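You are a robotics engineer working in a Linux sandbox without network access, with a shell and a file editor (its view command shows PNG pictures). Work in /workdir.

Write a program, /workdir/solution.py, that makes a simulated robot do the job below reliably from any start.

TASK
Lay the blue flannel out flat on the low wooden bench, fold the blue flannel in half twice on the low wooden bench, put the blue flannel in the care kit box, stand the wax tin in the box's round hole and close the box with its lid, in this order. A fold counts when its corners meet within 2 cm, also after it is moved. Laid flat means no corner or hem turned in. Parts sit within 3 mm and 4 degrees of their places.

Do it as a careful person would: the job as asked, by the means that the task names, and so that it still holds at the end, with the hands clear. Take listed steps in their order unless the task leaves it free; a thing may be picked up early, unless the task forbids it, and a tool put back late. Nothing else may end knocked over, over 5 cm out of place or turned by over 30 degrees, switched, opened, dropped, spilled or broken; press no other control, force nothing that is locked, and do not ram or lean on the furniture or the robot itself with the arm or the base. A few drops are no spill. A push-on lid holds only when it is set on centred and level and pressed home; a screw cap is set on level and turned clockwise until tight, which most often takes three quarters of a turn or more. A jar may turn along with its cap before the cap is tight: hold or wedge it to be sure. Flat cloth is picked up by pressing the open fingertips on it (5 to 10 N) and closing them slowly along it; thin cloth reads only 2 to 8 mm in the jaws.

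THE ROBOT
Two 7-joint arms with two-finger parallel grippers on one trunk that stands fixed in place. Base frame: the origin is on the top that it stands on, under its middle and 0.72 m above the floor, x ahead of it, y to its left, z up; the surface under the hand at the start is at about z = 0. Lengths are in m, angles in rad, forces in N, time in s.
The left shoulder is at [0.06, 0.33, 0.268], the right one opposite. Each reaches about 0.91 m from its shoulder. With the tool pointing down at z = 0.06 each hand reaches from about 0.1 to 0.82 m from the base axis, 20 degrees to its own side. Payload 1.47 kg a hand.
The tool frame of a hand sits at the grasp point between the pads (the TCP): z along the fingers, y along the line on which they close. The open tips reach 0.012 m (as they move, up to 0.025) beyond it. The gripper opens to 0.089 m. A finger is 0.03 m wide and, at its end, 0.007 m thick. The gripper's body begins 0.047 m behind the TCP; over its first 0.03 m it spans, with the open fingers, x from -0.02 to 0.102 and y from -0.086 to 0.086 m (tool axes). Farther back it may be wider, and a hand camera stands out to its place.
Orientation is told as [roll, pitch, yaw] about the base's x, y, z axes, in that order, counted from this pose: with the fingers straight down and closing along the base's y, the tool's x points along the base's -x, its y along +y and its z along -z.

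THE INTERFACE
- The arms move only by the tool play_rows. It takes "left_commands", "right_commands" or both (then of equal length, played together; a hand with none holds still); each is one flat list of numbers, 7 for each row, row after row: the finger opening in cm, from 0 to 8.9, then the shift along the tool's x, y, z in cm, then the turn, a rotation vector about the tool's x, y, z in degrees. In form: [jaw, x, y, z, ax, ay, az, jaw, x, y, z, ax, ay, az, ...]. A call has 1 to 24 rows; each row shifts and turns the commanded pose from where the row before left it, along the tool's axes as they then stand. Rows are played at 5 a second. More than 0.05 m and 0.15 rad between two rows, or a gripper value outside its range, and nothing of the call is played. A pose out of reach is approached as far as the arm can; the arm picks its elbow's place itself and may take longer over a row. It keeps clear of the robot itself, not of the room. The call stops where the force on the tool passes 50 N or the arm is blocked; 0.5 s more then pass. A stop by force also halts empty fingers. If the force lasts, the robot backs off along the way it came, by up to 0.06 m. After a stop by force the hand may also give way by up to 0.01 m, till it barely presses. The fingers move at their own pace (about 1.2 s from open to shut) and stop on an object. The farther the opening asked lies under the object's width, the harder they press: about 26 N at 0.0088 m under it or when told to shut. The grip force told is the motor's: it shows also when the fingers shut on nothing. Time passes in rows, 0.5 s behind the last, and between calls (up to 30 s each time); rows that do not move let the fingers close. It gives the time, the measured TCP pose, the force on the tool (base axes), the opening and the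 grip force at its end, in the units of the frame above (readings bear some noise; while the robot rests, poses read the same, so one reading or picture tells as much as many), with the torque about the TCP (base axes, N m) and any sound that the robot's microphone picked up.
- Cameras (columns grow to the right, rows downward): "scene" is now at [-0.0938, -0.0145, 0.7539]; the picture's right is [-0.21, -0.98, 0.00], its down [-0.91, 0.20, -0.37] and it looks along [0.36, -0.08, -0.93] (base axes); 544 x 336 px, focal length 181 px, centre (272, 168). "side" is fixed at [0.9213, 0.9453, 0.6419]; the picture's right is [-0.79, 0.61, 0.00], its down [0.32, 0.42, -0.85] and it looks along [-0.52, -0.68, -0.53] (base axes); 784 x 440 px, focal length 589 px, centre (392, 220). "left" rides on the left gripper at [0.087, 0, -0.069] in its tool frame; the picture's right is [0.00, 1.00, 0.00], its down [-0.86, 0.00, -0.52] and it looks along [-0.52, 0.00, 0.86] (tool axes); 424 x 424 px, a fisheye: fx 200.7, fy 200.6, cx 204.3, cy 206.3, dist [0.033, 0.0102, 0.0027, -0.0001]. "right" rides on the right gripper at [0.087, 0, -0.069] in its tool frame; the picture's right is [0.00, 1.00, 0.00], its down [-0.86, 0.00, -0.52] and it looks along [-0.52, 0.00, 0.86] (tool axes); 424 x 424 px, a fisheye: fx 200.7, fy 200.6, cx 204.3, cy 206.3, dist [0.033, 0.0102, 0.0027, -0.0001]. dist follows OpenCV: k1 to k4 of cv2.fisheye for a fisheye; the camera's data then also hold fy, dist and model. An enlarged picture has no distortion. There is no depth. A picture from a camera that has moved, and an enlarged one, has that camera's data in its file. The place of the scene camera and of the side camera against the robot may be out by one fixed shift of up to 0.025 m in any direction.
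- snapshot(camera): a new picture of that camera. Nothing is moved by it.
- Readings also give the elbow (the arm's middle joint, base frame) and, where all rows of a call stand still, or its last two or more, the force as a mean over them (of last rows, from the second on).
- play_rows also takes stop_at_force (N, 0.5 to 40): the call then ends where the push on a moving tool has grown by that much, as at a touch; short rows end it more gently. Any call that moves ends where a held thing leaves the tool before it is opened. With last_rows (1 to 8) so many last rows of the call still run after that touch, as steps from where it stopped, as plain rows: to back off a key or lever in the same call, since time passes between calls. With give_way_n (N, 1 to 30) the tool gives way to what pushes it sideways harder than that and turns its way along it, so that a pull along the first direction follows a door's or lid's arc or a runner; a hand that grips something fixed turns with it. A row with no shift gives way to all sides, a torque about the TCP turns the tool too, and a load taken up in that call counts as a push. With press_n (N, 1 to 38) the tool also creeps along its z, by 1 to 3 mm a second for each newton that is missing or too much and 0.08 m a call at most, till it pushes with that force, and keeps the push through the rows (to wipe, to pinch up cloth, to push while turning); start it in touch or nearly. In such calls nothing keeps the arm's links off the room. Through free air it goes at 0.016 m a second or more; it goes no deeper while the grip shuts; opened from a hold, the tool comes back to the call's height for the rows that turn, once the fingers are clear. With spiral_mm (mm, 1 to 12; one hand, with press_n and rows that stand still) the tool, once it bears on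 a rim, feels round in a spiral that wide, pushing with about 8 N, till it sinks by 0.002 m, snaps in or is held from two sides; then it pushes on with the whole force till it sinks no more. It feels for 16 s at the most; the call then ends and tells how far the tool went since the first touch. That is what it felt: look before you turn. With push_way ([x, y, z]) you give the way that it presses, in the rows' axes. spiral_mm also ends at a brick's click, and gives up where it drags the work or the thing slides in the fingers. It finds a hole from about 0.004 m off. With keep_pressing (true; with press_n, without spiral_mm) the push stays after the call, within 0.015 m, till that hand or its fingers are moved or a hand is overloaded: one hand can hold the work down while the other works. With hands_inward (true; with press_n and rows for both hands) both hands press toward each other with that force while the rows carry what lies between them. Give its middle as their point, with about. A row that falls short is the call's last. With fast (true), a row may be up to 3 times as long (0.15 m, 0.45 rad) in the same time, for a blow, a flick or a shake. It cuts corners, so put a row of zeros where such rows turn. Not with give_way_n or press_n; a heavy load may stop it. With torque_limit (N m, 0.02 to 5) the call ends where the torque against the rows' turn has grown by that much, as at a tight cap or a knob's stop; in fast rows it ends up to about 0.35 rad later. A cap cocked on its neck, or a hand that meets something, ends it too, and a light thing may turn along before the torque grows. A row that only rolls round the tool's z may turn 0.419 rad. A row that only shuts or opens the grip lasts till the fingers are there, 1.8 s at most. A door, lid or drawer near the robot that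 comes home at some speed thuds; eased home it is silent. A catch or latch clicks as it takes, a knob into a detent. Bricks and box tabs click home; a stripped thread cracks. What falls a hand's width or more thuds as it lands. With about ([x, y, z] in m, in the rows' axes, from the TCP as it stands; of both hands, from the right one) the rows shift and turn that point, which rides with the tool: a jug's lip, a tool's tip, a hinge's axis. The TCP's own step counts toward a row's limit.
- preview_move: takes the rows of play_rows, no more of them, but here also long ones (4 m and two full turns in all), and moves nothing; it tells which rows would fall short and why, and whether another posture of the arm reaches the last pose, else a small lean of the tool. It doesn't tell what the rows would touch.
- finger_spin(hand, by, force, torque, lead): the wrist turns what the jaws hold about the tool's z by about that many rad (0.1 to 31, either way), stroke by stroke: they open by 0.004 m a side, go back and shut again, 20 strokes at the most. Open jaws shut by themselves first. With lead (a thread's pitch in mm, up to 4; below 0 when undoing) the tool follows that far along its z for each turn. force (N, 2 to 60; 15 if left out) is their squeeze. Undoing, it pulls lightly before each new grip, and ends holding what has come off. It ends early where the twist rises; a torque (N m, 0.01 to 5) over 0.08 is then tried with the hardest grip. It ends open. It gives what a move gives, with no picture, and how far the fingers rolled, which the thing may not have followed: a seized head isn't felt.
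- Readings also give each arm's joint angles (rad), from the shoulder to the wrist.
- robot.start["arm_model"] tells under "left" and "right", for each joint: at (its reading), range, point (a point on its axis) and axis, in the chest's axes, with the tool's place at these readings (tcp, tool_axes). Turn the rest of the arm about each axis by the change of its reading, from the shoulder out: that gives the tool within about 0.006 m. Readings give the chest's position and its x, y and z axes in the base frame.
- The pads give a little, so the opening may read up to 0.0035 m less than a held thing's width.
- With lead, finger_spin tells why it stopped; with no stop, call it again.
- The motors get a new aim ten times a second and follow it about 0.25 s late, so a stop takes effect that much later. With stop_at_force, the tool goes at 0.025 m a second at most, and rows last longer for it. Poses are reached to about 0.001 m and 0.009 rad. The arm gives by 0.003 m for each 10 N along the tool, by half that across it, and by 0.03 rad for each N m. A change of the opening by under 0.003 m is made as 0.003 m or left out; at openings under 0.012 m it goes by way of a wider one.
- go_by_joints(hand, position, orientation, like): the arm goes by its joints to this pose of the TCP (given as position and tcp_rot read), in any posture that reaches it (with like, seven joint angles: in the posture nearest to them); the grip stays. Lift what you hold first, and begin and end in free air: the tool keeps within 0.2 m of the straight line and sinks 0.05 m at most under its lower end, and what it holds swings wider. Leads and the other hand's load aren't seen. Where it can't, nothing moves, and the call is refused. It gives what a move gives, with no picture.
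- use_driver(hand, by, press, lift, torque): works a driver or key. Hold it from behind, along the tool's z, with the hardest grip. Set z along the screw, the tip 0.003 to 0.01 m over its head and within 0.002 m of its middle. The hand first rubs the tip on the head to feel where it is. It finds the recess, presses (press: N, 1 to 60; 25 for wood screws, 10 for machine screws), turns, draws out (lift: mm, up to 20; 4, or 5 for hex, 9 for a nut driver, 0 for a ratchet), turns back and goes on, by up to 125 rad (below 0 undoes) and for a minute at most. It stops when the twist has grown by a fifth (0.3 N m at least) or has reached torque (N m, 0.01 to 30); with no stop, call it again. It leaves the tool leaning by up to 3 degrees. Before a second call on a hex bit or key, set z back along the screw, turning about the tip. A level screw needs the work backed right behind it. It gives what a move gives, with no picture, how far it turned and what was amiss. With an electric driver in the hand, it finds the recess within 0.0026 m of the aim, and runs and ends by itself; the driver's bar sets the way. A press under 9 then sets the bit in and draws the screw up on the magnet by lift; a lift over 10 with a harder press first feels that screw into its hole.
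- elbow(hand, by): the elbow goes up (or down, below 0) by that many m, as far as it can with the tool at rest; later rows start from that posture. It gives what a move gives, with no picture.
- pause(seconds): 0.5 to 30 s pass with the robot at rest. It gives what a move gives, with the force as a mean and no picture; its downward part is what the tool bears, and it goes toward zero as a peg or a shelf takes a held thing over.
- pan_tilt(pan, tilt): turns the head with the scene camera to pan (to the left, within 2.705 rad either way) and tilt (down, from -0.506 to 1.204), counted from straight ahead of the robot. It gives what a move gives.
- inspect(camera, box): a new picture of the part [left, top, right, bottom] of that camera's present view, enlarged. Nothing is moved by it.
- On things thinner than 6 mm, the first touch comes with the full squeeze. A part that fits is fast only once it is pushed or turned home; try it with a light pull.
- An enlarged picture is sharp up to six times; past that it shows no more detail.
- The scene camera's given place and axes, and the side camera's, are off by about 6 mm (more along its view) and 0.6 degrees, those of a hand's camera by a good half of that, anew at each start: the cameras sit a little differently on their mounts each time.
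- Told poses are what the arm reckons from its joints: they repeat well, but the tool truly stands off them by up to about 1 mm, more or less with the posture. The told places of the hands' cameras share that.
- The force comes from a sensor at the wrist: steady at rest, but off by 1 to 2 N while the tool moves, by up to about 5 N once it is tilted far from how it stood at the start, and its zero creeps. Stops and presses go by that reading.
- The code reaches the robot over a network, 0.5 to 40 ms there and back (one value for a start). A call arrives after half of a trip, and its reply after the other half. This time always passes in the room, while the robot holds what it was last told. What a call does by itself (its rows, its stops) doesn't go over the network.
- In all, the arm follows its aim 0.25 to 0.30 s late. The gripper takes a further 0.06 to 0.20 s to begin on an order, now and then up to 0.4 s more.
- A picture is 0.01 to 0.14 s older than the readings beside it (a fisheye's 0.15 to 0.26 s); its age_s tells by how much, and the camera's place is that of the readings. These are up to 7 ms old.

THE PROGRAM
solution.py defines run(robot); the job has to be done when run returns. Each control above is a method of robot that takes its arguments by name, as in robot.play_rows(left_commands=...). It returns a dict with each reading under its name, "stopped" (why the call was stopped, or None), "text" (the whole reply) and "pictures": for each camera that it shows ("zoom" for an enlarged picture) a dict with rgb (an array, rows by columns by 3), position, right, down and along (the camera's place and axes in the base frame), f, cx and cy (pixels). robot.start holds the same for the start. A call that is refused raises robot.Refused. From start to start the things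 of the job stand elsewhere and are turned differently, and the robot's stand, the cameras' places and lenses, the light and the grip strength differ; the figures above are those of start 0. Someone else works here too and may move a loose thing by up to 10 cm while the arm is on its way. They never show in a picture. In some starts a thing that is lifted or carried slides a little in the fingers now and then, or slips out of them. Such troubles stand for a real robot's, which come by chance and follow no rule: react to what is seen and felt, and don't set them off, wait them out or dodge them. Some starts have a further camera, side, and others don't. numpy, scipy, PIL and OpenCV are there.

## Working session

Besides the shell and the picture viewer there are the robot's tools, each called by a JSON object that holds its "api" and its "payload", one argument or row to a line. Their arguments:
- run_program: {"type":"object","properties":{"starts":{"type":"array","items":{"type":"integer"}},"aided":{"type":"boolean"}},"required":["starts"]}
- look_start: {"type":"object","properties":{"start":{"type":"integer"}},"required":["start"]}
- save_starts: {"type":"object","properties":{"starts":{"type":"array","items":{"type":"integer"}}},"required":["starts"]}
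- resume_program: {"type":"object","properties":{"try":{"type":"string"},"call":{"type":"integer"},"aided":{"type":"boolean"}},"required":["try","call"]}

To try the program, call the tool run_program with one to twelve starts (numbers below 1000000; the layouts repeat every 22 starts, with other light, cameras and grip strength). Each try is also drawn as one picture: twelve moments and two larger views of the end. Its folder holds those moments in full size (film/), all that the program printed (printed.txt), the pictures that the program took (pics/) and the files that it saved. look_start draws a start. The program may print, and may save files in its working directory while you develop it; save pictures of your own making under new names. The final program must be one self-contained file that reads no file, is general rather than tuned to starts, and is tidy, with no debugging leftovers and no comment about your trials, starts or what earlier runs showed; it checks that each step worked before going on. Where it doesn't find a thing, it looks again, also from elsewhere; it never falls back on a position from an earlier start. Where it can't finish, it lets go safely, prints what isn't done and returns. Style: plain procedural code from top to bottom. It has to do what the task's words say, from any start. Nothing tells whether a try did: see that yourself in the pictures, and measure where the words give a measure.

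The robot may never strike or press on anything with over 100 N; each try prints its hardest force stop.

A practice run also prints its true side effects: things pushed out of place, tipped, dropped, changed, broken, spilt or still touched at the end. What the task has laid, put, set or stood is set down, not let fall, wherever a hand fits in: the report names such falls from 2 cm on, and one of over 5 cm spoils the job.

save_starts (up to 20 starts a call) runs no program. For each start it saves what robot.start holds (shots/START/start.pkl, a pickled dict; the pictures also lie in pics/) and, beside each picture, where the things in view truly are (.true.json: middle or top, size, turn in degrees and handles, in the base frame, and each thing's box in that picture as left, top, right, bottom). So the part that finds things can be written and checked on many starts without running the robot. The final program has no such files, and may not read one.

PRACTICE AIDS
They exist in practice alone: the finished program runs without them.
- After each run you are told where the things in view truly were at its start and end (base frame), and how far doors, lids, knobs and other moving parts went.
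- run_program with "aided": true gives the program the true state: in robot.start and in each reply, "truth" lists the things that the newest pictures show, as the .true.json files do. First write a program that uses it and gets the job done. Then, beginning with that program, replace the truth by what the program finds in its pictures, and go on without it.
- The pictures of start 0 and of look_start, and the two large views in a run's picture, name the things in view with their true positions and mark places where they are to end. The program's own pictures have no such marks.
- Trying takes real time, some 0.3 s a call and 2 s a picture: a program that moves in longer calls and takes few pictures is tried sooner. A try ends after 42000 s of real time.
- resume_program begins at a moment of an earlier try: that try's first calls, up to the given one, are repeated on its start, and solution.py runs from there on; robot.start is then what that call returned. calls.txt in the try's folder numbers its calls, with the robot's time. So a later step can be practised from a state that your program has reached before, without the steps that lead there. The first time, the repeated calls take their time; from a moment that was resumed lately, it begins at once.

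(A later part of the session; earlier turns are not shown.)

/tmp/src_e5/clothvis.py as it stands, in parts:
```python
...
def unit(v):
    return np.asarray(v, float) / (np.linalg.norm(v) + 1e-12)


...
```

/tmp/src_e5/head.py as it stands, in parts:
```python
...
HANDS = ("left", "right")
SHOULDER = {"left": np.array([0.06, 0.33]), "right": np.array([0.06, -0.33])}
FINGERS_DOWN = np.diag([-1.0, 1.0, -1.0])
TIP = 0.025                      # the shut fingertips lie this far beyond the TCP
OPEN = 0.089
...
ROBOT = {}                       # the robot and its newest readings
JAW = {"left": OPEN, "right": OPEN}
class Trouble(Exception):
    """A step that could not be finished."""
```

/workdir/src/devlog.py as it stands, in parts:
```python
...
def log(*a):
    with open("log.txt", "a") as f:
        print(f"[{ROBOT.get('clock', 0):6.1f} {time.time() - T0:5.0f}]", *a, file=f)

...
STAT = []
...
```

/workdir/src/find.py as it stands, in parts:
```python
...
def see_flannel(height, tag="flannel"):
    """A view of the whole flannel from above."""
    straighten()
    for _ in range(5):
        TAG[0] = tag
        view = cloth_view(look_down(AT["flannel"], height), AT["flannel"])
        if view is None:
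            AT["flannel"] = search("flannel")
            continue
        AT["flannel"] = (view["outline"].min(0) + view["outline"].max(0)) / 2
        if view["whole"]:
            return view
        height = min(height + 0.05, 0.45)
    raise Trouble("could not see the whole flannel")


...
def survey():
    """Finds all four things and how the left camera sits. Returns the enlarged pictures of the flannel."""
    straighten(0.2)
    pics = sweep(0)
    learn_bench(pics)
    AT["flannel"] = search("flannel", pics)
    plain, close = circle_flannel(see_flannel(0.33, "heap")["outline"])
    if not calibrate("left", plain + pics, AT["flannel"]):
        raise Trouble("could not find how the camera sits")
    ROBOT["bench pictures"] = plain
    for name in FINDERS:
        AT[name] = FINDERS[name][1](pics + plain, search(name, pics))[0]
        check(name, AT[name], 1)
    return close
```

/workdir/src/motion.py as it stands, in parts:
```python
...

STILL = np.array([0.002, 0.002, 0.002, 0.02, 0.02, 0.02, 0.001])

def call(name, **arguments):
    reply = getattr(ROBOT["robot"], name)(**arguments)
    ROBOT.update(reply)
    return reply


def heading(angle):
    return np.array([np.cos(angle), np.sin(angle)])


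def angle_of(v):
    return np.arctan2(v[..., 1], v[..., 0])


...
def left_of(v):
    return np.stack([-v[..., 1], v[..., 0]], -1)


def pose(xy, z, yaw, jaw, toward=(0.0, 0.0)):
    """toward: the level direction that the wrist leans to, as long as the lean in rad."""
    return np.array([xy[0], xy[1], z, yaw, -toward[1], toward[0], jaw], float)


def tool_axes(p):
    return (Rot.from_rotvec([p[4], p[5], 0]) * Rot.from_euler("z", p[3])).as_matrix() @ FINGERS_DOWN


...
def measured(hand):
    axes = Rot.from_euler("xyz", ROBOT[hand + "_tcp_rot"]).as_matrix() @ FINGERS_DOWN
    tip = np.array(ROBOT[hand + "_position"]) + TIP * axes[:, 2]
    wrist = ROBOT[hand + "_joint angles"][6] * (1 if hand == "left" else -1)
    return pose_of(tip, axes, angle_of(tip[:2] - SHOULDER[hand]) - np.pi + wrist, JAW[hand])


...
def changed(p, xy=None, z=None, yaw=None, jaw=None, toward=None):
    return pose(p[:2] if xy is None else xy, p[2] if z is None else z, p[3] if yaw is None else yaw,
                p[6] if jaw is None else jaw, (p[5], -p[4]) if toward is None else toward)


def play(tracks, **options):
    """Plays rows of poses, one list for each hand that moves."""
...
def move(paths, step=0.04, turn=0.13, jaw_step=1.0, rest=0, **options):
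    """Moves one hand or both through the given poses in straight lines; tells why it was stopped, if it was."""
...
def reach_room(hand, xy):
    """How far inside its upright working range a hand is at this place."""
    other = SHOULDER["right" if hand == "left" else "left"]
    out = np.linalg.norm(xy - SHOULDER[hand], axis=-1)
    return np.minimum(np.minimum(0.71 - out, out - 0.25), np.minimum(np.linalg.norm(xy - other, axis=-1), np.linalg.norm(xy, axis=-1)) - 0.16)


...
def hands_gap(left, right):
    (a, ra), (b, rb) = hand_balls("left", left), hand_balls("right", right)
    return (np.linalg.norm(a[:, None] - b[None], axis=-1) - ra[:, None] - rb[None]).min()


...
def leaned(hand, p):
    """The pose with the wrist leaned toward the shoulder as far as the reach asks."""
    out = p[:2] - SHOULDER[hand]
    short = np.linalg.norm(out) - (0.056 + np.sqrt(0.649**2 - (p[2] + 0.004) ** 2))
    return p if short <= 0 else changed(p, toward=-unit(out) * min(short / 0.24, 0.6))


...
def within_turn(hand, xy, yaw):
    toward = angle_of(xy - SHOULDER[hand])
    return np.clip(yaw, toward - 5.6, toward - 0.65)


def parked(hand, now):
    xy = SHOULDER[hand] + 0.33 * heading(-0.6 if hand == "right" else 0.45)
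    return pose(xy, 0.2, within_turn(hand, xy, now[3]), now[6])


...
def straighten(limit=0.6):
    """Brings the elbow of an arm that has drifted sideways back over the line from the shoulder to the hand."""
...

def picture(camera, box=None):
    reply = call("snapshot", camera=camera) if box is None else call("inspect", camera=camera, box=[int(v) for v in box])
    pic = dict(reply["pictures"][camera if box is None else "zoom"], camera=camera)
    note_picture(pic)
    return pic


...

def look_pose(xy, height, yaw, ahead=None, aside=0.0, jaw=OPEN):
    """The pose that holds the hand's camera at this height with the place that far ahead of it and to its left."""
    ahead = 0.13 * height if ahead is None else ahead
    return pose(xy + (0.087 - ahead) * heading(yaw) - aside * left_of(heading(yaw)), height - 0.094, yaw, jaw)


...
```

```bash
cd /workdir; cp -r src /tmp/src_e6; python3 - <<'E'
import re
s=open('src/motion.py').read()
a=s.index('def parked(');b=s.index('def picture(')
s=s[:a]+'''def parked(hand):
    xy, now = SHOULDER[hand] + 0.33 * heading(-0.6 if hand == "right" else 0.45), measured(hand)
    return pose(xy, 0.2, within_turn(hand, xy, now[3]), now[6])


def arc(hand, start, end):
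    """About the poses that a hand passes when its joints turn evenly from one pose to the other."""
    path, out = np.linspace(start, end, 12), np.array([start[:2], end[:2]]) - SHOULDER[hand]
    path[:, :2] = SHOULDER[hand] + (np.linspace(*np.linalg.norm(out, axis=1), 12) * heading(np.linspace(*angle_of(out), 12))).T
    return path


def go(hand, p):
    """Brings a hand to a pose by its joints, with the elbow above the line from the shoulder to the hand."""
    if (np.abs(p - measured(hand))[:6] < STILL).all() and abs(ROBOT[hand + "_joint angles"][2]) < 0.2:
        return
    axes, out, sign = tool_axes(p), angle_of(p[:2] - SHOULDER[hand]), -1 if hand == "left" else 1
    try:
        stopped = call("go_by_joints", hand=hand, position=(p[:3] - TIP * axes[:, 2]).tolist(),
                       orientation=Rot.from_matrix(axes @ FINGERS_DOWN).as_euler("xyz").tolist(),
                       like=[sign * out, 0.1, 0, 2.1, 0, 0.9, sign * (out - p[3] - np.pi)])["stopped"]
    except ROBOT["robot"].Refused as refusal:
        log("refused", hand, p, refusal)
        STAT.append("refused")
        stopped = move({hand: arc(hand, measured(hand), changed(p, jaw=JAW[hand]))[1:]}, stop_at_force=None)
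    if stopped:
        raise Trouble("the %s hand was stopped on its way: %s" % (hand, stopped))


def route_gap(route):
    """The least gap between the hands when they go to these poses one after the other."""
    at, least = {hand: measured(hand) for hand in HANDS}, np.inf
    for hand, goal in route:
        for at[hand] in arc(hand, at[hand], goal)[1:]:
            least = min(least, hands_gap(at["left"], at["right"]))
    return least


def travel(goals):
    """Brings hands to new poses, well above the bench and clear of each other."""
    legs, aside = list(goals.items()), [(hand, parked(hand)) for hand in goals]
    routes = [before + after for before in ([], aside[:1], aside[1:], aside, aside[::-1]) for after in (legs, legs[::-1])]
    now = {hand: measured(hand) for hand in HANDS}
    last = hands_gap(*({**now, **goals}[hand] for hand in HANDS))
    route = max(routes, key=lambda route: min(route_gap(route), 0.03, last - 0.002))
    if route_gap(route) < min(0.0, hands_gap(now["left"], now["right"]) - 0.002):
        raise Trouble("the hands would meet")
    for hand, goal in route:
        go(hand, goal)


def settle(hand, jaw):
    """Waits till the hand is still enough for a picture."""
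    play({hand: [changed(measured(hand), jaw=jaw)]})


'''+s[b:]
s=s.replace(", stop_at_force=None","")
s=s.replace("STILL = np.array([0.002, 0.002, 0.002, 0.02, 0.02, 0.02, 0.001])","STILL = np.array([0.003, 0.003, 0.003, 0.02, 0.02, 0.02])")
a=s.index('def look_pose(')
s=s[:a]+'''def look_pose(hand, xy, height, yaw, ahead=None, aside=0.0):
    """The pose that holds the hand's camera at this height with the place that far ahead of it and to its left, or as near
    to that as the robot's own body allows."""
    ahead = 0.13 * height if ahead is None else ahead
    xy = xy + (0.087 - ahead) * heading(yaw) - aside * left_of(heading(yaw))
    for post, least in ((np.zeros(2), 0.17), (SHOULDER[other(hand)], 0.23), (SHOULDER[hand], 0.25)):
        xy = post + unit(xy - post) * max(np.linalg.norm(xy - post), least)
    return leaned(hand, pose(xy, height - 0.094, within_turn(hand, xy, yaw), OPEN))


def look_down(xy, height, yaw=None, **offsets):
    """A picture from the left hand above a place, with the right hand out of the way."""
    xy = np.asarray(xy, float)[:2]
    yaw = within_turn("left", xy, measured("left")[3] if yaw is None else yaw)
    travel({"right": parked("right"), "left": look_pose("left", xy, height, yaw, **offsets)})
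    settle("left", OPEN)
    return picture("left")
'''
s=s.replace('''def heading(angle):''','''def other(hand):
    return HANDS[hand == "left"]


def heading(angle):''')
s=s.replace('''    other = SHOULDER["right" if hand == "left" else "left"]
    out =''','''    out =''').replace("np.linalg.norm(xy - other, axis=-1)","np.linalg.norm(xy - SHOULDER[other(hand)], axis=-1)")
s=s.replace('''    ROBOT.update(reply)
    return reply''','''    ROBOT.update(reply)
    note_call(name)
    return reply''')
open('src/motion.py','w').write(s)

s=open('src/devlog.py').read()
s+='''
def note_call(name):
    if name not in ("snapshot", "inspect"):
        with open("moves.txt", "a") as f:
            print("%.1f" % ROBOT["clock"], name, *[x for h in HANDS for x in (h[0], measured(h)[:4].round(3), np.round(ROBOT[h + "_joint angles"], 2), ROBOT[h + "_grip_width"], ROBOT[h + "_grasp_force"])], file=f)
'''
open('src/devlog.py','w').write(s)

s=open('src/find.py').read()
s=s.replace("    straighten()\n","").replace("    straighten(0.2)\n","")
open('src/find.py','w').write(s)
E
cat src/vis.py | sed -n 1,75p; cat build.py
```

```text
# ---------------------------------------------------------------- cameras

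MOUNT = {"left": np.zeros(6), "right": np.zeros(6)}


def frame(pic, mount=None):
    """Place and axes (columns: right, down, along) of a picture's camera, with the mount's error taken out."""
    axes = np.stack([pic["right"], pic["down"], pic["along"]], 1)
    if mount is None:
        mount = MOUNT.get(pic.get("camera"), np.zeros(6))
    return pic["position"] + axes @ mount[:3], axes @ Rot.from_rotvec(mount[3:]).as_matrix()


def bend(pic, t):
    k = pic["dist"]
    return t * (1 + k[0] * t**2 + k[1] * t**4 + k[2] * t**6 + k[3] * t**8)


def project(pic, points, mount=None):
    eye, axes = frame(pic, mount)
    d = (np.asarray(points, float) - eye) @ axes
    if pic.get("model") == "fisheye":
        r = np.hypot(d[..., 0], d[..., 1]) + 1e-12
        scale = bend(pic, np.arctan2(r, d[..., 2])) / r
    else:
        scale = 1 / np.maximum(d[..., 2], 1e-6)
    return d[..., :2] * scale[..., None] * [pic["f"], pic.get("fy", pic["f"])] + [pic["cx"] - HALF_PX, pic["cy"] - HALF_PX]


def rays(pic, pixels, mount=None):
    eye, axes = frame(pic, mount)
    xy = (np.asarray(pixels, float) - [pic["cx"] - HALF_PX, pic["cy"] - HALF_PX]) / [pic["f"], pic.get("fy", pic["f"])]
    if pic.get("model") == "fisheye":
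        r = np.linalg.norm(xy, axis=-1, keepdims=True) + 1e-12
        grid = np.linspace(0, 1.5, 600)
        xy = xy / r * np.tan(np.interp(r, bend(pic, grid), grid))
    d = np.concatenate([xy, np.ones_like(xy[..., :1])], -1) @ axes.T
    return eye, d / np.linalg.norm(d, axis=-1, keepdims=True)


def on_plane(pic, pixels, z, mount=None):
    eye, d = rays(pic, pixels, mount)
    return eye + d * ((z - eye[2]) / d[..., 2:])


def clear_view(pic, pixels):
    """Which pixels show the room, and not the gripper or the lens's rim."""
    u, v = pixels[..., 0], pixels[..., 1]
    h, w = pic["rgb"].shape[:2]
    ok = (u >= 1) & (v >= 1) & (u <= w - 2) & (v <= h - 2)
    if pic.get("model") == "fisheye":
        ok &= (np.hypot(u - pic["cx"], v - pic["cy"]) < 212) & (v < pic["cy"] + 22)
    return ok


def top_view(pic, centre, half, z, cell=0.001):
    """The picture laid on the plane at height z: image (rows along x, columns along y), valid mask, cell centres."""
    steps = (np.arange(int(round(2 * half / cell))) + 0.5) * cell - half
    x, y = np.meshgrid(centre[0] + steps, centre[1] + steps, indexing="ij")
    points = np.stack([x, y, np.full_like(x, z)], -1)
    uv = project(pic, points).astype(np.float32)
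    image = cv2.remap(np.ascontiguousarray(pic["rgb"], np.float32), uv[..., 0], uv[..., 1], cv2.INTER_CUBIC)
    return np.clip(image, 0, 255), clear_view(pic, uv), points


def peak_offset(a, b, c):
    return 0.5 * (a - c) / min(a - 2 * b + c, -1e-9)


def long_edges(fine, valid):
    """Where a band-passed view shows the outlines of things, as against the small marks of the bench."""
    strong = ((np.abs(fine) > 0.07) & valid).astype(np.uint8)
    _, labels, stats, _ = cv2.connectedComponentsWithStats(strong)
    long = np.maximum(stats[:, cv2.CC_STAT_WIDTH], stats[:, cv2.CC_STAT_HEIGHT]) > 35
import sys,pickle,ast
main=sys.argv[1]; starts=[int(a) for a in sys.argv[2:]]
import os
parts=['head','devlog','vis','clothvis','motion','rigid','plan','find','clothact','rigidact',main]
s='\n'.join(open(f'/workdir/src/{p}.py').read() for p in parts)
s=s.replace('XORDER',str([pickle.load(open(f'/workdir/shots/{i}/start.pkl','rb'))['left_position'] for i in starts]))
ast.parse(s); open('/workdir/solution.py','w').write(s)
```

```bash
cd /workdir && ls && wc -l src/*.py
```

```text
build.py
dev.py
geo.py
m.py
mock.py
ov.py
pics
raw.py
runs
shots
solution.py
src
start0
t_fold.py
tools_ov.py
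v
   90 src/base.py
  256 src/clothact.py
  125 src/clothvis.py
   62 src/devlog.py
   45 src/e1.py
   30 src/e2.py
  108 src/e3.py
   20 src/e4.py
  155 src/e5.py
   92 src/e6.py
   91 src/find.py
   22 src/head.py
  281 src/motion.py
   61 src/plan.py
  194 src/rigid.py
  120 src/rigidact.py
  125 src/vis.py
 1877 total
```

```bash
cd /workdir && cat src/head.py src/devlog.py src/motion.py
```

```text
from itertools import combinations, product

import cv2
import numpy as np
from scipy.ndimage import gaussian_filter1d, map_coordinates, maximum_filter1d
from scipy.optimize import least_squares
from scipy.spatial.transform import Rotation as Rot

HALF_PX = 0.5
HANDS = ("left", "right")
SHOULDER = {"left": np.array([0.06, 0.33]), "right": np.array([0.06, -0.33])}
FINGERS_DOWN = np.diag([-1.0, 1.0, -1.0])
TIP = 0.025                      # the shut fingertips lie this far beyond the TCP
OPEN = 0.089
SIDE = 0.295                     # of the square flannel

ROBOT = {}                       # the robot and its newest readings
JAW = {"left": OPEN, "right": OPEN}


class Trouble(Exception):
    """A step that could not be finished."""

import pickle, time, traceback
np.set_printoptions(precision=4, suppress=True, linewidth=200)
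EVENTS = []
TAG = [""]
T0 = time.time()

def log(*a):
    with open("log.txt", "a") as f:
        print(f"[{ROBOT.get('clock', 0):6.1f} {time.time() - T0:5.0f}]", *a, file=f)

def note_picture(pic):
    EVENTS.append({"tag": TAG[0], "camera": pic["camera"], "position": pic["position"], "cx": pic["cx"], "clock": ROBOT["clock"], "truth": ROBOT.get("truth"),
                   "mount": {k: v.copy() for k, v in MOUNT.items()}, "pose": {h: measured(h) for h in HANDS}})
    pickle.dump(EVENTS, open("events.pkl", "wb"))

def truth(name):
    for e in [ROBOT] + EVENTS[::-1] + [ROBOT["robot"].start]:
        for t in e.get("truth") or []:
            if t["name"] == name:
                return t

def show(tag, *hands):
    for h in hands or HANDS:
        log(tag, h, measured(h), "F", ROBOT[h + "_wrist_force"], "w", ROBOT[h + "_grip_width"], ROBOT[h + "_grasp_force"], "q", ROBOT[h + "_joint angles"])

def spy(tag, point, size=0.2):
    start = ROBOT["robot"].start["pictures"]
    if "side" not in start:
        return
    TAG[0] = tag
    pic = start["side"]
    u, v = project(pic, point)
    r = size * pic["f"] / np.linalg.norm(point - pic["position"])
    box = np.clip([u - r, v - r * 0.56, u + r, v + r * 0.56], 0, [784, 440, 784, 440])
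    if box[2] - box[0] > 20 and box[3] - box[1] > 10:
        picture("side", box)
    t = truth("blue flannel")
    log(tag, "true", t["own_corners"], t["top_z"], t["lies_open"])

STAT = []
V = {}

def check(name, place, share):
    t = truth({"box": "care kit box", "lid": "maple box lid", "tin": "red wax tin"}[name])
    if t:
        log("check", name, TAG[0], "share %.2f" % share, "err mm", ((place[:2] - t["centre"][:2]) * 1000).round(1), "deg", np.degrees(wrap(place[2] - np.radians(t["yaw"]), np.pi)).round(1) * (name != "tin"),
            "z", place[3].round(4), place[4:], "true", t["centre"], t["tilt"])

def cloth_stat(tag, view=None):
    t = truth("blue flannel")
    if t:
        oc = np.array(t["own_corners"])
        d = np.sort(np.linalg.norm(oc[:, None] - oc[None], axis=-1)[np.triu_indices(4, 1)])
        log(tag, "true", t["own_corners"], t["lies_open"], t["top_z"])
        STAT.append("%s%s o%.2f z%.0f\n" % (tag, (d * 1000).round().astype(int), t["lies_open"], t["top_z"] * 1000))
        return d, t["lies_open"]

def note_call(name):
    if name not in ("snapshot", "inspect"):
        with open("moves.txt", "a") as f:
            print("%.1f" % ROBOT["clock"], name, *[x for h in HANDS for x in (h[0], measured(h)[:4].round(3), np.round(ROBOT[h + "_joint angles"], 2), ROBOT[h + "_grip_width"], ROBOT[h + "_grasp_force"])], file=f)

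# ---------------------------------------------------------------- moving
# A pose is [x, y, z, yaw, lean x, lean y, opening]: the place of the shut fingertips, the unwrapped turn about the
# vertical, a lean as a level rotation vector, and the finger opening.

STILL = np.array([0.003, 0.003, 0.003, 0.02, 0.02, 0.02])


def call(name, **arguments):
    reply = getattr(ROBOT["robot"], name)(**arguments)
    ROBOT.update(reply)
    note_call(name)
    return reply


def other(hand):
    return HANDS[hand == "left"]


def heading(angle):
    return np.array([np.cos(angle), np.sin(angle)])


def angle_of(v):
    return np.arctan2(v[..., 1], v[..., 0])


def wrap(angle, period=2 * np.pi):
    return (angle + period / 2) % period - period / 2


def left_of(v):
    return np.stack([-v[..., 1], v[..., 0]], -1)


def pose(xy, z, yaw, jaw, toward=(0.0, 0.0)):
    """toward: the level direction that the wrist leans to, as long as the lean in rad."""
    return np.array([xy[0], xy[1], z, yaw, -toward[1], toward[0], jaw], float)


def tool_axes(p):
    return (Rot.from_rotvec([p[4], p[5], 0]) * Rot.from_euler("z", p[3])).as_matrix() @ FINGERS_DOWN


def pose_of(tip, axes, about, jaw):
    """The pose of fingertips with these tool axes, its yaw within half a turn of about."""
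    lean = np.cross([0, 0, 1.0], -axes[:, 2])
    lean = unit(lean) * np.arctan2(np.linalg.norm(lean), -axes[2, 2])
    upright = Rot.from_rotvec(-lean).as_matrix() @ axes @ FINGERS_DOWN
    return np.r_[tip, about + wrap(angle_of(upright[:2, 0]) - about), lean[:2], jaw]


def measured(hand):
    axes = Rot.from_euler("xyz", ROBOT[hand + "_tcp_rot"]).as_matrix() @ FINGERS_DOWN
    tip = np.array(ROBOT[hand + "_position"]) + TIP * axes[:, 2]
    wrist = ROBOT[hand + "_joint angles"][6] * (1 if hand == "left" else -1)
    return pose_of(tip, axes, angle_of(tip[:2] - SHOULDER[hand]) - np.pi + wrist, JAW[hand])


def width(hand):
    return ROBOT[hand + "_grip_width"]


def changed(p, xy=None, z=None, yaw=None, jaw=None, toward=None):
    return pose(p[:2] if xy is None else xy, p[2] if z is None else z, p[3] if yaw is None else yaw,
                p[6] if jaw is None else jaw, (p[5], -p[4]) if toward is None else toward)


def play(tracks, **options):
    """Plays rows of poses, one list for each hand that moves."""
    rows = {}
    for hand, track in tracks.items():
        track = [measured(hand)] + list(track)
        axes = [tool_axes(p) for p in track]
        tcp = [p[:3] - TIP * a[:, 2] for p, a in zip(track, axes)]
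        rows[hand] = [[np.clip(track[k + 1][6], 0, OPEN) * 100, *(axes[k].T @ (tcp[k + 1] - tcp[k]) * 100),
                       *Rot.from_matrix(axes[k].T @ axes[k + 1]).as_rotvec(degrees=True)] for k in range(len(track) - 1)]
    for first in range(0, len(rows[hand]), 24):
        part = {hand: np.round(r[first:first + 24], 4) for hand, r in rows.items()}
        reply = call("play_rows", **{hand + "_commands": r.ravel().tolist() for hand, r in part.items()}, **options)
        JAW.update({hand: r[-1, 0] / 100 for hand, r in part.items()})
        if reply["stopped"]:
            log("stopped", reply["stopped"])
            return reply["stopped"]
    for hand, track in tracks.items():
        if np.linalg.norm((measured(hand) - track[-1])[:3]) > 0.012 and "press_n" not in options:
            log("fell short", hand, track[-1], reply["text"])
            return "the %s hand fell short" % hand
    return None


def move(paths, step=0.04, turn=0.13, jaw_step=1.0, rest=0, **options):
    """Moves one hand or both through the given poses in straight lines; tells why it was stopped, if it was."""
    paths = {hand: np.vstack([measured(hand), path]) for hand, path in paths.items()}
    tracks = {hand: [] for hand in paths}
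    steps = np.broadcast_to(step, len(next(iter(paths.values()))) - 1)
    for k, length in enumerate(steps):
        count = 1
        for path in paths.values():
            d = path[k + 1] - path[k]
            count = max(count, np.linalg.norm(d[:3]) / length, np.linalg.norm(d[3:6]) / turn, abs(d[6]) / jaw_step)
        count = int(np.ceil(count - 1e-6))
        for hand, path in paths.items():
            tracks[hand] += list(np.linspace(path[k], path[k + 1], count + 1)[1:])
    return play({hand: track + track[-1:] * rest for hand, track in tracks.items()}, **options)


def segment_gap(a, b, c, d):
    """Distance between the segments ab and cd; below zero where they cross."""
    def to_segment(p, s, t):
        along = np.clip(((p - s) * (t - s)).sum(-1) / (((t - s) ** 2).sum(-1) + 1e-12), 0, 1)
        return np.linalg.norm(p - s - along[..., None] * (t - s), axis=-1)
    gap = np.minimum(np.minimum(to_segment(a, c, d), to_segment(b, c, d)), np.minimum(to_segment(c, a, b), to_segment(d, a, b)))
    crossing = (cross(b - a, c - a) * cross(b - a, d - a) < 0) & (cross(d - c, a - c) * cross(d - c, b - c) < 0)
    return np.where(crossing, -gap, gap)


def reach_room(hand, xy):
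    """How far inside its upright working range a hand is at this place."""
    out = np.linalg.norm(xy - SHOULDER[hand], axis=-1)
    return np.minimum(np.minimum(0.71 - out, out - 0.25), np.minimum(np.linalg.norm(xy - SHOULDER[other(hand)], axis=-1), np.linalg.norm(xy, axis=-1)) - 0.16)


def pair_room(left, right):
    apart = segment_gap(SHOULDER["left"], left, SHOULDER["right"], right) - 0.10
    return np.minimum(np.minimum(reach_room("left", left), reach_room("right", right)), apart)


def hand_balls(hand, p):
    """Balls that enclose a hand and its forearm: centres and radii."""
    linkage = 0.025 + p[6] / 2
    local = np.array([[0, 0, -0.015, 0.02], [0, linkage, -0.06, 0.02], [0, -linkage, -0.06, 0.02], [0, 0.02, -0.1, 0.04],
                      [0, -0.02, -0.1, 0.04], [0, 0.02, -0.14, 0.04], [0, -0.02, -0.14, 0.04], [0, 0, -0.2, 0.047], [0, 0, -0.26, 0.05],
                      [0.094, 0, -0.11, 0.025], [0.06, 0, -0.135, 0.015], [-0.036, 0, -0.125, 0.023]])
    centres = p[:3] + local[:, :3] @ tool_axes(p).T
    back = np.r_[SHOULDER[hand], 0.55] - centres[8]
    forearm = centres[8] + np.outer([0.076, 0.15, 0.22, 0.29], unit(back))
    return np.vstack([centres, forearm]), np.r_[local[:, 3], [0.058] * 4]


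def hands_gap(left, right):
    (a, ra), (b, rb) = hand_balls("left", left), hand_balls("right", right)
    return (np.linalg.norm(a[:, None] - b[None], axis=-1) - ra[:, None] - rb[None]).min()


def way_gap(left, right):
    """The least gap between the hands along two paths that are followed together."""
    return min(hands_gap(a, b) for k in range(len(left) - 1)
               for a, b in zip(np.linspace(left[k], left[k + 1], 9), np.linspace(right[k], right[k + 1], 9)))


def wrist_room(hand, path):
    """How far the wrist stays from the ends of its turn along a path."""
    path = np.atleast_2d(path)
    return (3.05 - np.abs(path[:, 3] - angle_of(path[:, :2] - SHOULDER[hand]) + np.pi)).min()


def leaned(hand, p):
    """The pose with the wrist leaned toward the shoulder as far as the reach asks."""
    out = p[:2] - SHOULDER[hand]
    short = np.linalg.norm(out) - (0.056 + np.sqrt(0.649**2 - (p[2] + 0.004) ** 2))
    return p if short <= 0 else changed(p, toward=-unit(out) * min(short / 0.24, 0.6))


def turned(path, by):
    return np.asarray(path) + [0, 0, 0, by, 0, 0, 0]


def best_turn(hand, path, period=np.pi):
    """The path with the hand turned by whole periods so that the wrist has room and least to turn."""
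    now = measured(hand)[3]
    choices = [turned(path, k * period) for k in range(-8, 9)]
    return min(choices, key=lambda c: abs(np.atleast_2d(c)[0, 3] - now) - 30 * min(wrist_room(hand, c) - 0.4, 0))


def best_turns(paths):
    """As best_turn for two hands, which also have to keep clear of each other; None where they can't."""
    choices = {hand: [c for c in (turned(paths[hand], k * np.pi) for k in range(-5, 6)) if wrist_room(hand, c) > 0] for hand in HANDS}
    best, least = None, np.inf
    for left, right in product(choices["left"], choices["right"]):
        gap = way_gap(left, right)
        cost = -300 * min(gap - 0.025, 0) + sum(abs(c[0, 3] - measured(hand)[3]) - 20 * min(wrist_room(hand, c) - 0.4, 0)
                                                for hand, c in zip(HANDS, (left, right)))
        if gap > 0.004 and cost < least:
            best, least = {"left": left, "right": right}, cost
    return best


def within_turn(hand, xy, yaw):
    toward = angle_of(xy - SHOULDER[hand])
    return np.clip(yaw, toward - 5.6, toward - 0.65)


def parked(hand):
    xy, now = SHOULDER[hand] + 0.33 * heading(-0.6 if hand == "right" else 0.45), measured(hand)
    return pose(xy, 0.2, within_turn(hand, xy, now[3]), now[6])


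def arc(hand, start, end):
    """About the poses that a hand passes when its joints turn evenly from one pose to the other."""
    path, out = np.linspace(start, end, 12), np.array([start[:2], end[:2]]) - SHOULDER[hand]
    path[:, :2] = SHOULDER[hand] + (np.linspace(*np.linalg.norm(out, axis=1), 12) * heading(np.linspace(*angle_of(out), 12))).T
    return path


def go(hand, p):
    """Brings a hand to a pose by its joints, with the elbow above the line from the shoulder to the hand."""
    if (np.abs(p - measured(hand))[:6] < STILL).all() and abs(ROBOT[hand + "_joint angles"][2]) < 0.2:
        return
    axes, out, sign = tool_axes(p), angle_of(p[:2] - SHOULDER[hand]), -1 if hand == "left" else 1
    try:
        stopped = call("go_by_joints", hand=hand, position=(p[:3] - TIP * axes[:, 2]).tolist(),
                       orientation=Rot.from_matrix(axes @ FINGERS_DOWN).as_euler("xyz").tolist(),
                       like=[sign * out, 0.1, 0, 2.1, 0, 0.9, sign * (out - p[3] - np.pi)])["stopped"]
    except ROBOT["robot"].Refused as refusal:
        log("refused", hand, p, refusal)
        STAT.append("refused")
        stopped = move({hand: arc(hand, measured(hand), changed(p, jaw=JAW[hand]))[1:]})
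    if stopped:
        raise Trouble("the %s hand was stopped on its way: %s" % (hand, stopped))


def route_gap(route):
    """The least gap between the hands when they go to these poses one after the other."""
    at, least = {hand: measured(hand) for hand in HANDS}, np.inf
    for hand, goal in route:
        for at[hand] in arc(hand, at[hand], goal)[1:]:
            least = min(least, hands_gap(at["left"], at["right"]))
    return least


def travel(goals):
    """Brings hands to new poses, well above the bench and clear of each other."""
    legs, aside = list(goals.items()), [(hand, parked(hand)) for hand in goals]
    routes = [before + after for before in ([], aside[:1], aside[1:], aside, aside[::-1]) for after in (legs, legs[::-1])]
    now = {hand: measured(hand) for hand in HANDS}
    last = hands_gap(*({**now, **goals}[hand] for hand in HANDS))
    route = max(routes, key=lambda route: min(route_gap(route), 0.03, last - 0.002))
    if route_gap(route) < min(0.0, hands_gap(now["left"], now["right"]) - 0.002):
        raise Trouble("the hands would meet")
    for hand, goal in route:
        go(hand, goal)


def settle(hand, jaw):
    """Waits till the hand is still enough for a picture."""
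    play({hand: [changed(measured(hand), jaw=jaw)]})


def picture(camera, box=None):
    reply = call("snapshot", camera=camera) if box is None else call("inspect", camera=camera, box=[int(v) for v in box])
    pic = dict(reply["pictures"][camera if box is None else "zoom"], camera=camera)
    note_picture(pic)
    return pic


def enlarged(pic, points):
    """A new, enlarged picture of the part of a camera's present view that holds these points."""
    uv = project(pic, points)
    size = np.clip(np.ptp(uv, axis=0).max(), 72, 420)
    corner = np.clip((uv.min(0) + uv.max(0) - size) / 2, 0, 423 - size)
    return picture(pic["camera"], [*corner, *(corner.astype(int) + int(size))])


def look_pose(hand, xy, height, yaw, ahead=None, aside=0.0):
    """The pose that holds the hand's camera at this height with the place that far ahead of it and to its left, or as near
    to that as the robot's own body allows."""
    ahead = 0.13 * height if ahead is None else ahead
    xy = xy + (0.087 - ahead) * heading(yaw) - aside * left_of(heading(yaw))
    for post, least in ((np.zeros(2), 0.17), (SHOULDER[other(hand)], 0.23), (SHOULDER[hand], 0.25)):
        xy = post + unit(xy - post) * max(np.linalg.norm(xy - post), least)
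    return leaned(hand, pose(xy, height - 0.094, within_turn(hand, xy, yaw), OPEN))


def look_down(xy, height, yaw=None, **offsets):
    """A picture from the left hand above a place, with the right hand out of the way."""
    xy = np.asarray(xy, float)[:2]
    yaw = within_turn("left", xy, measured("left")[3] if yaw is None else yaw)
    travel({"right": parked("right"), "left": look_pose("left", xy, height, yaw, **offsets)})
    settle("left", OPEN)
    return picture("left")
```

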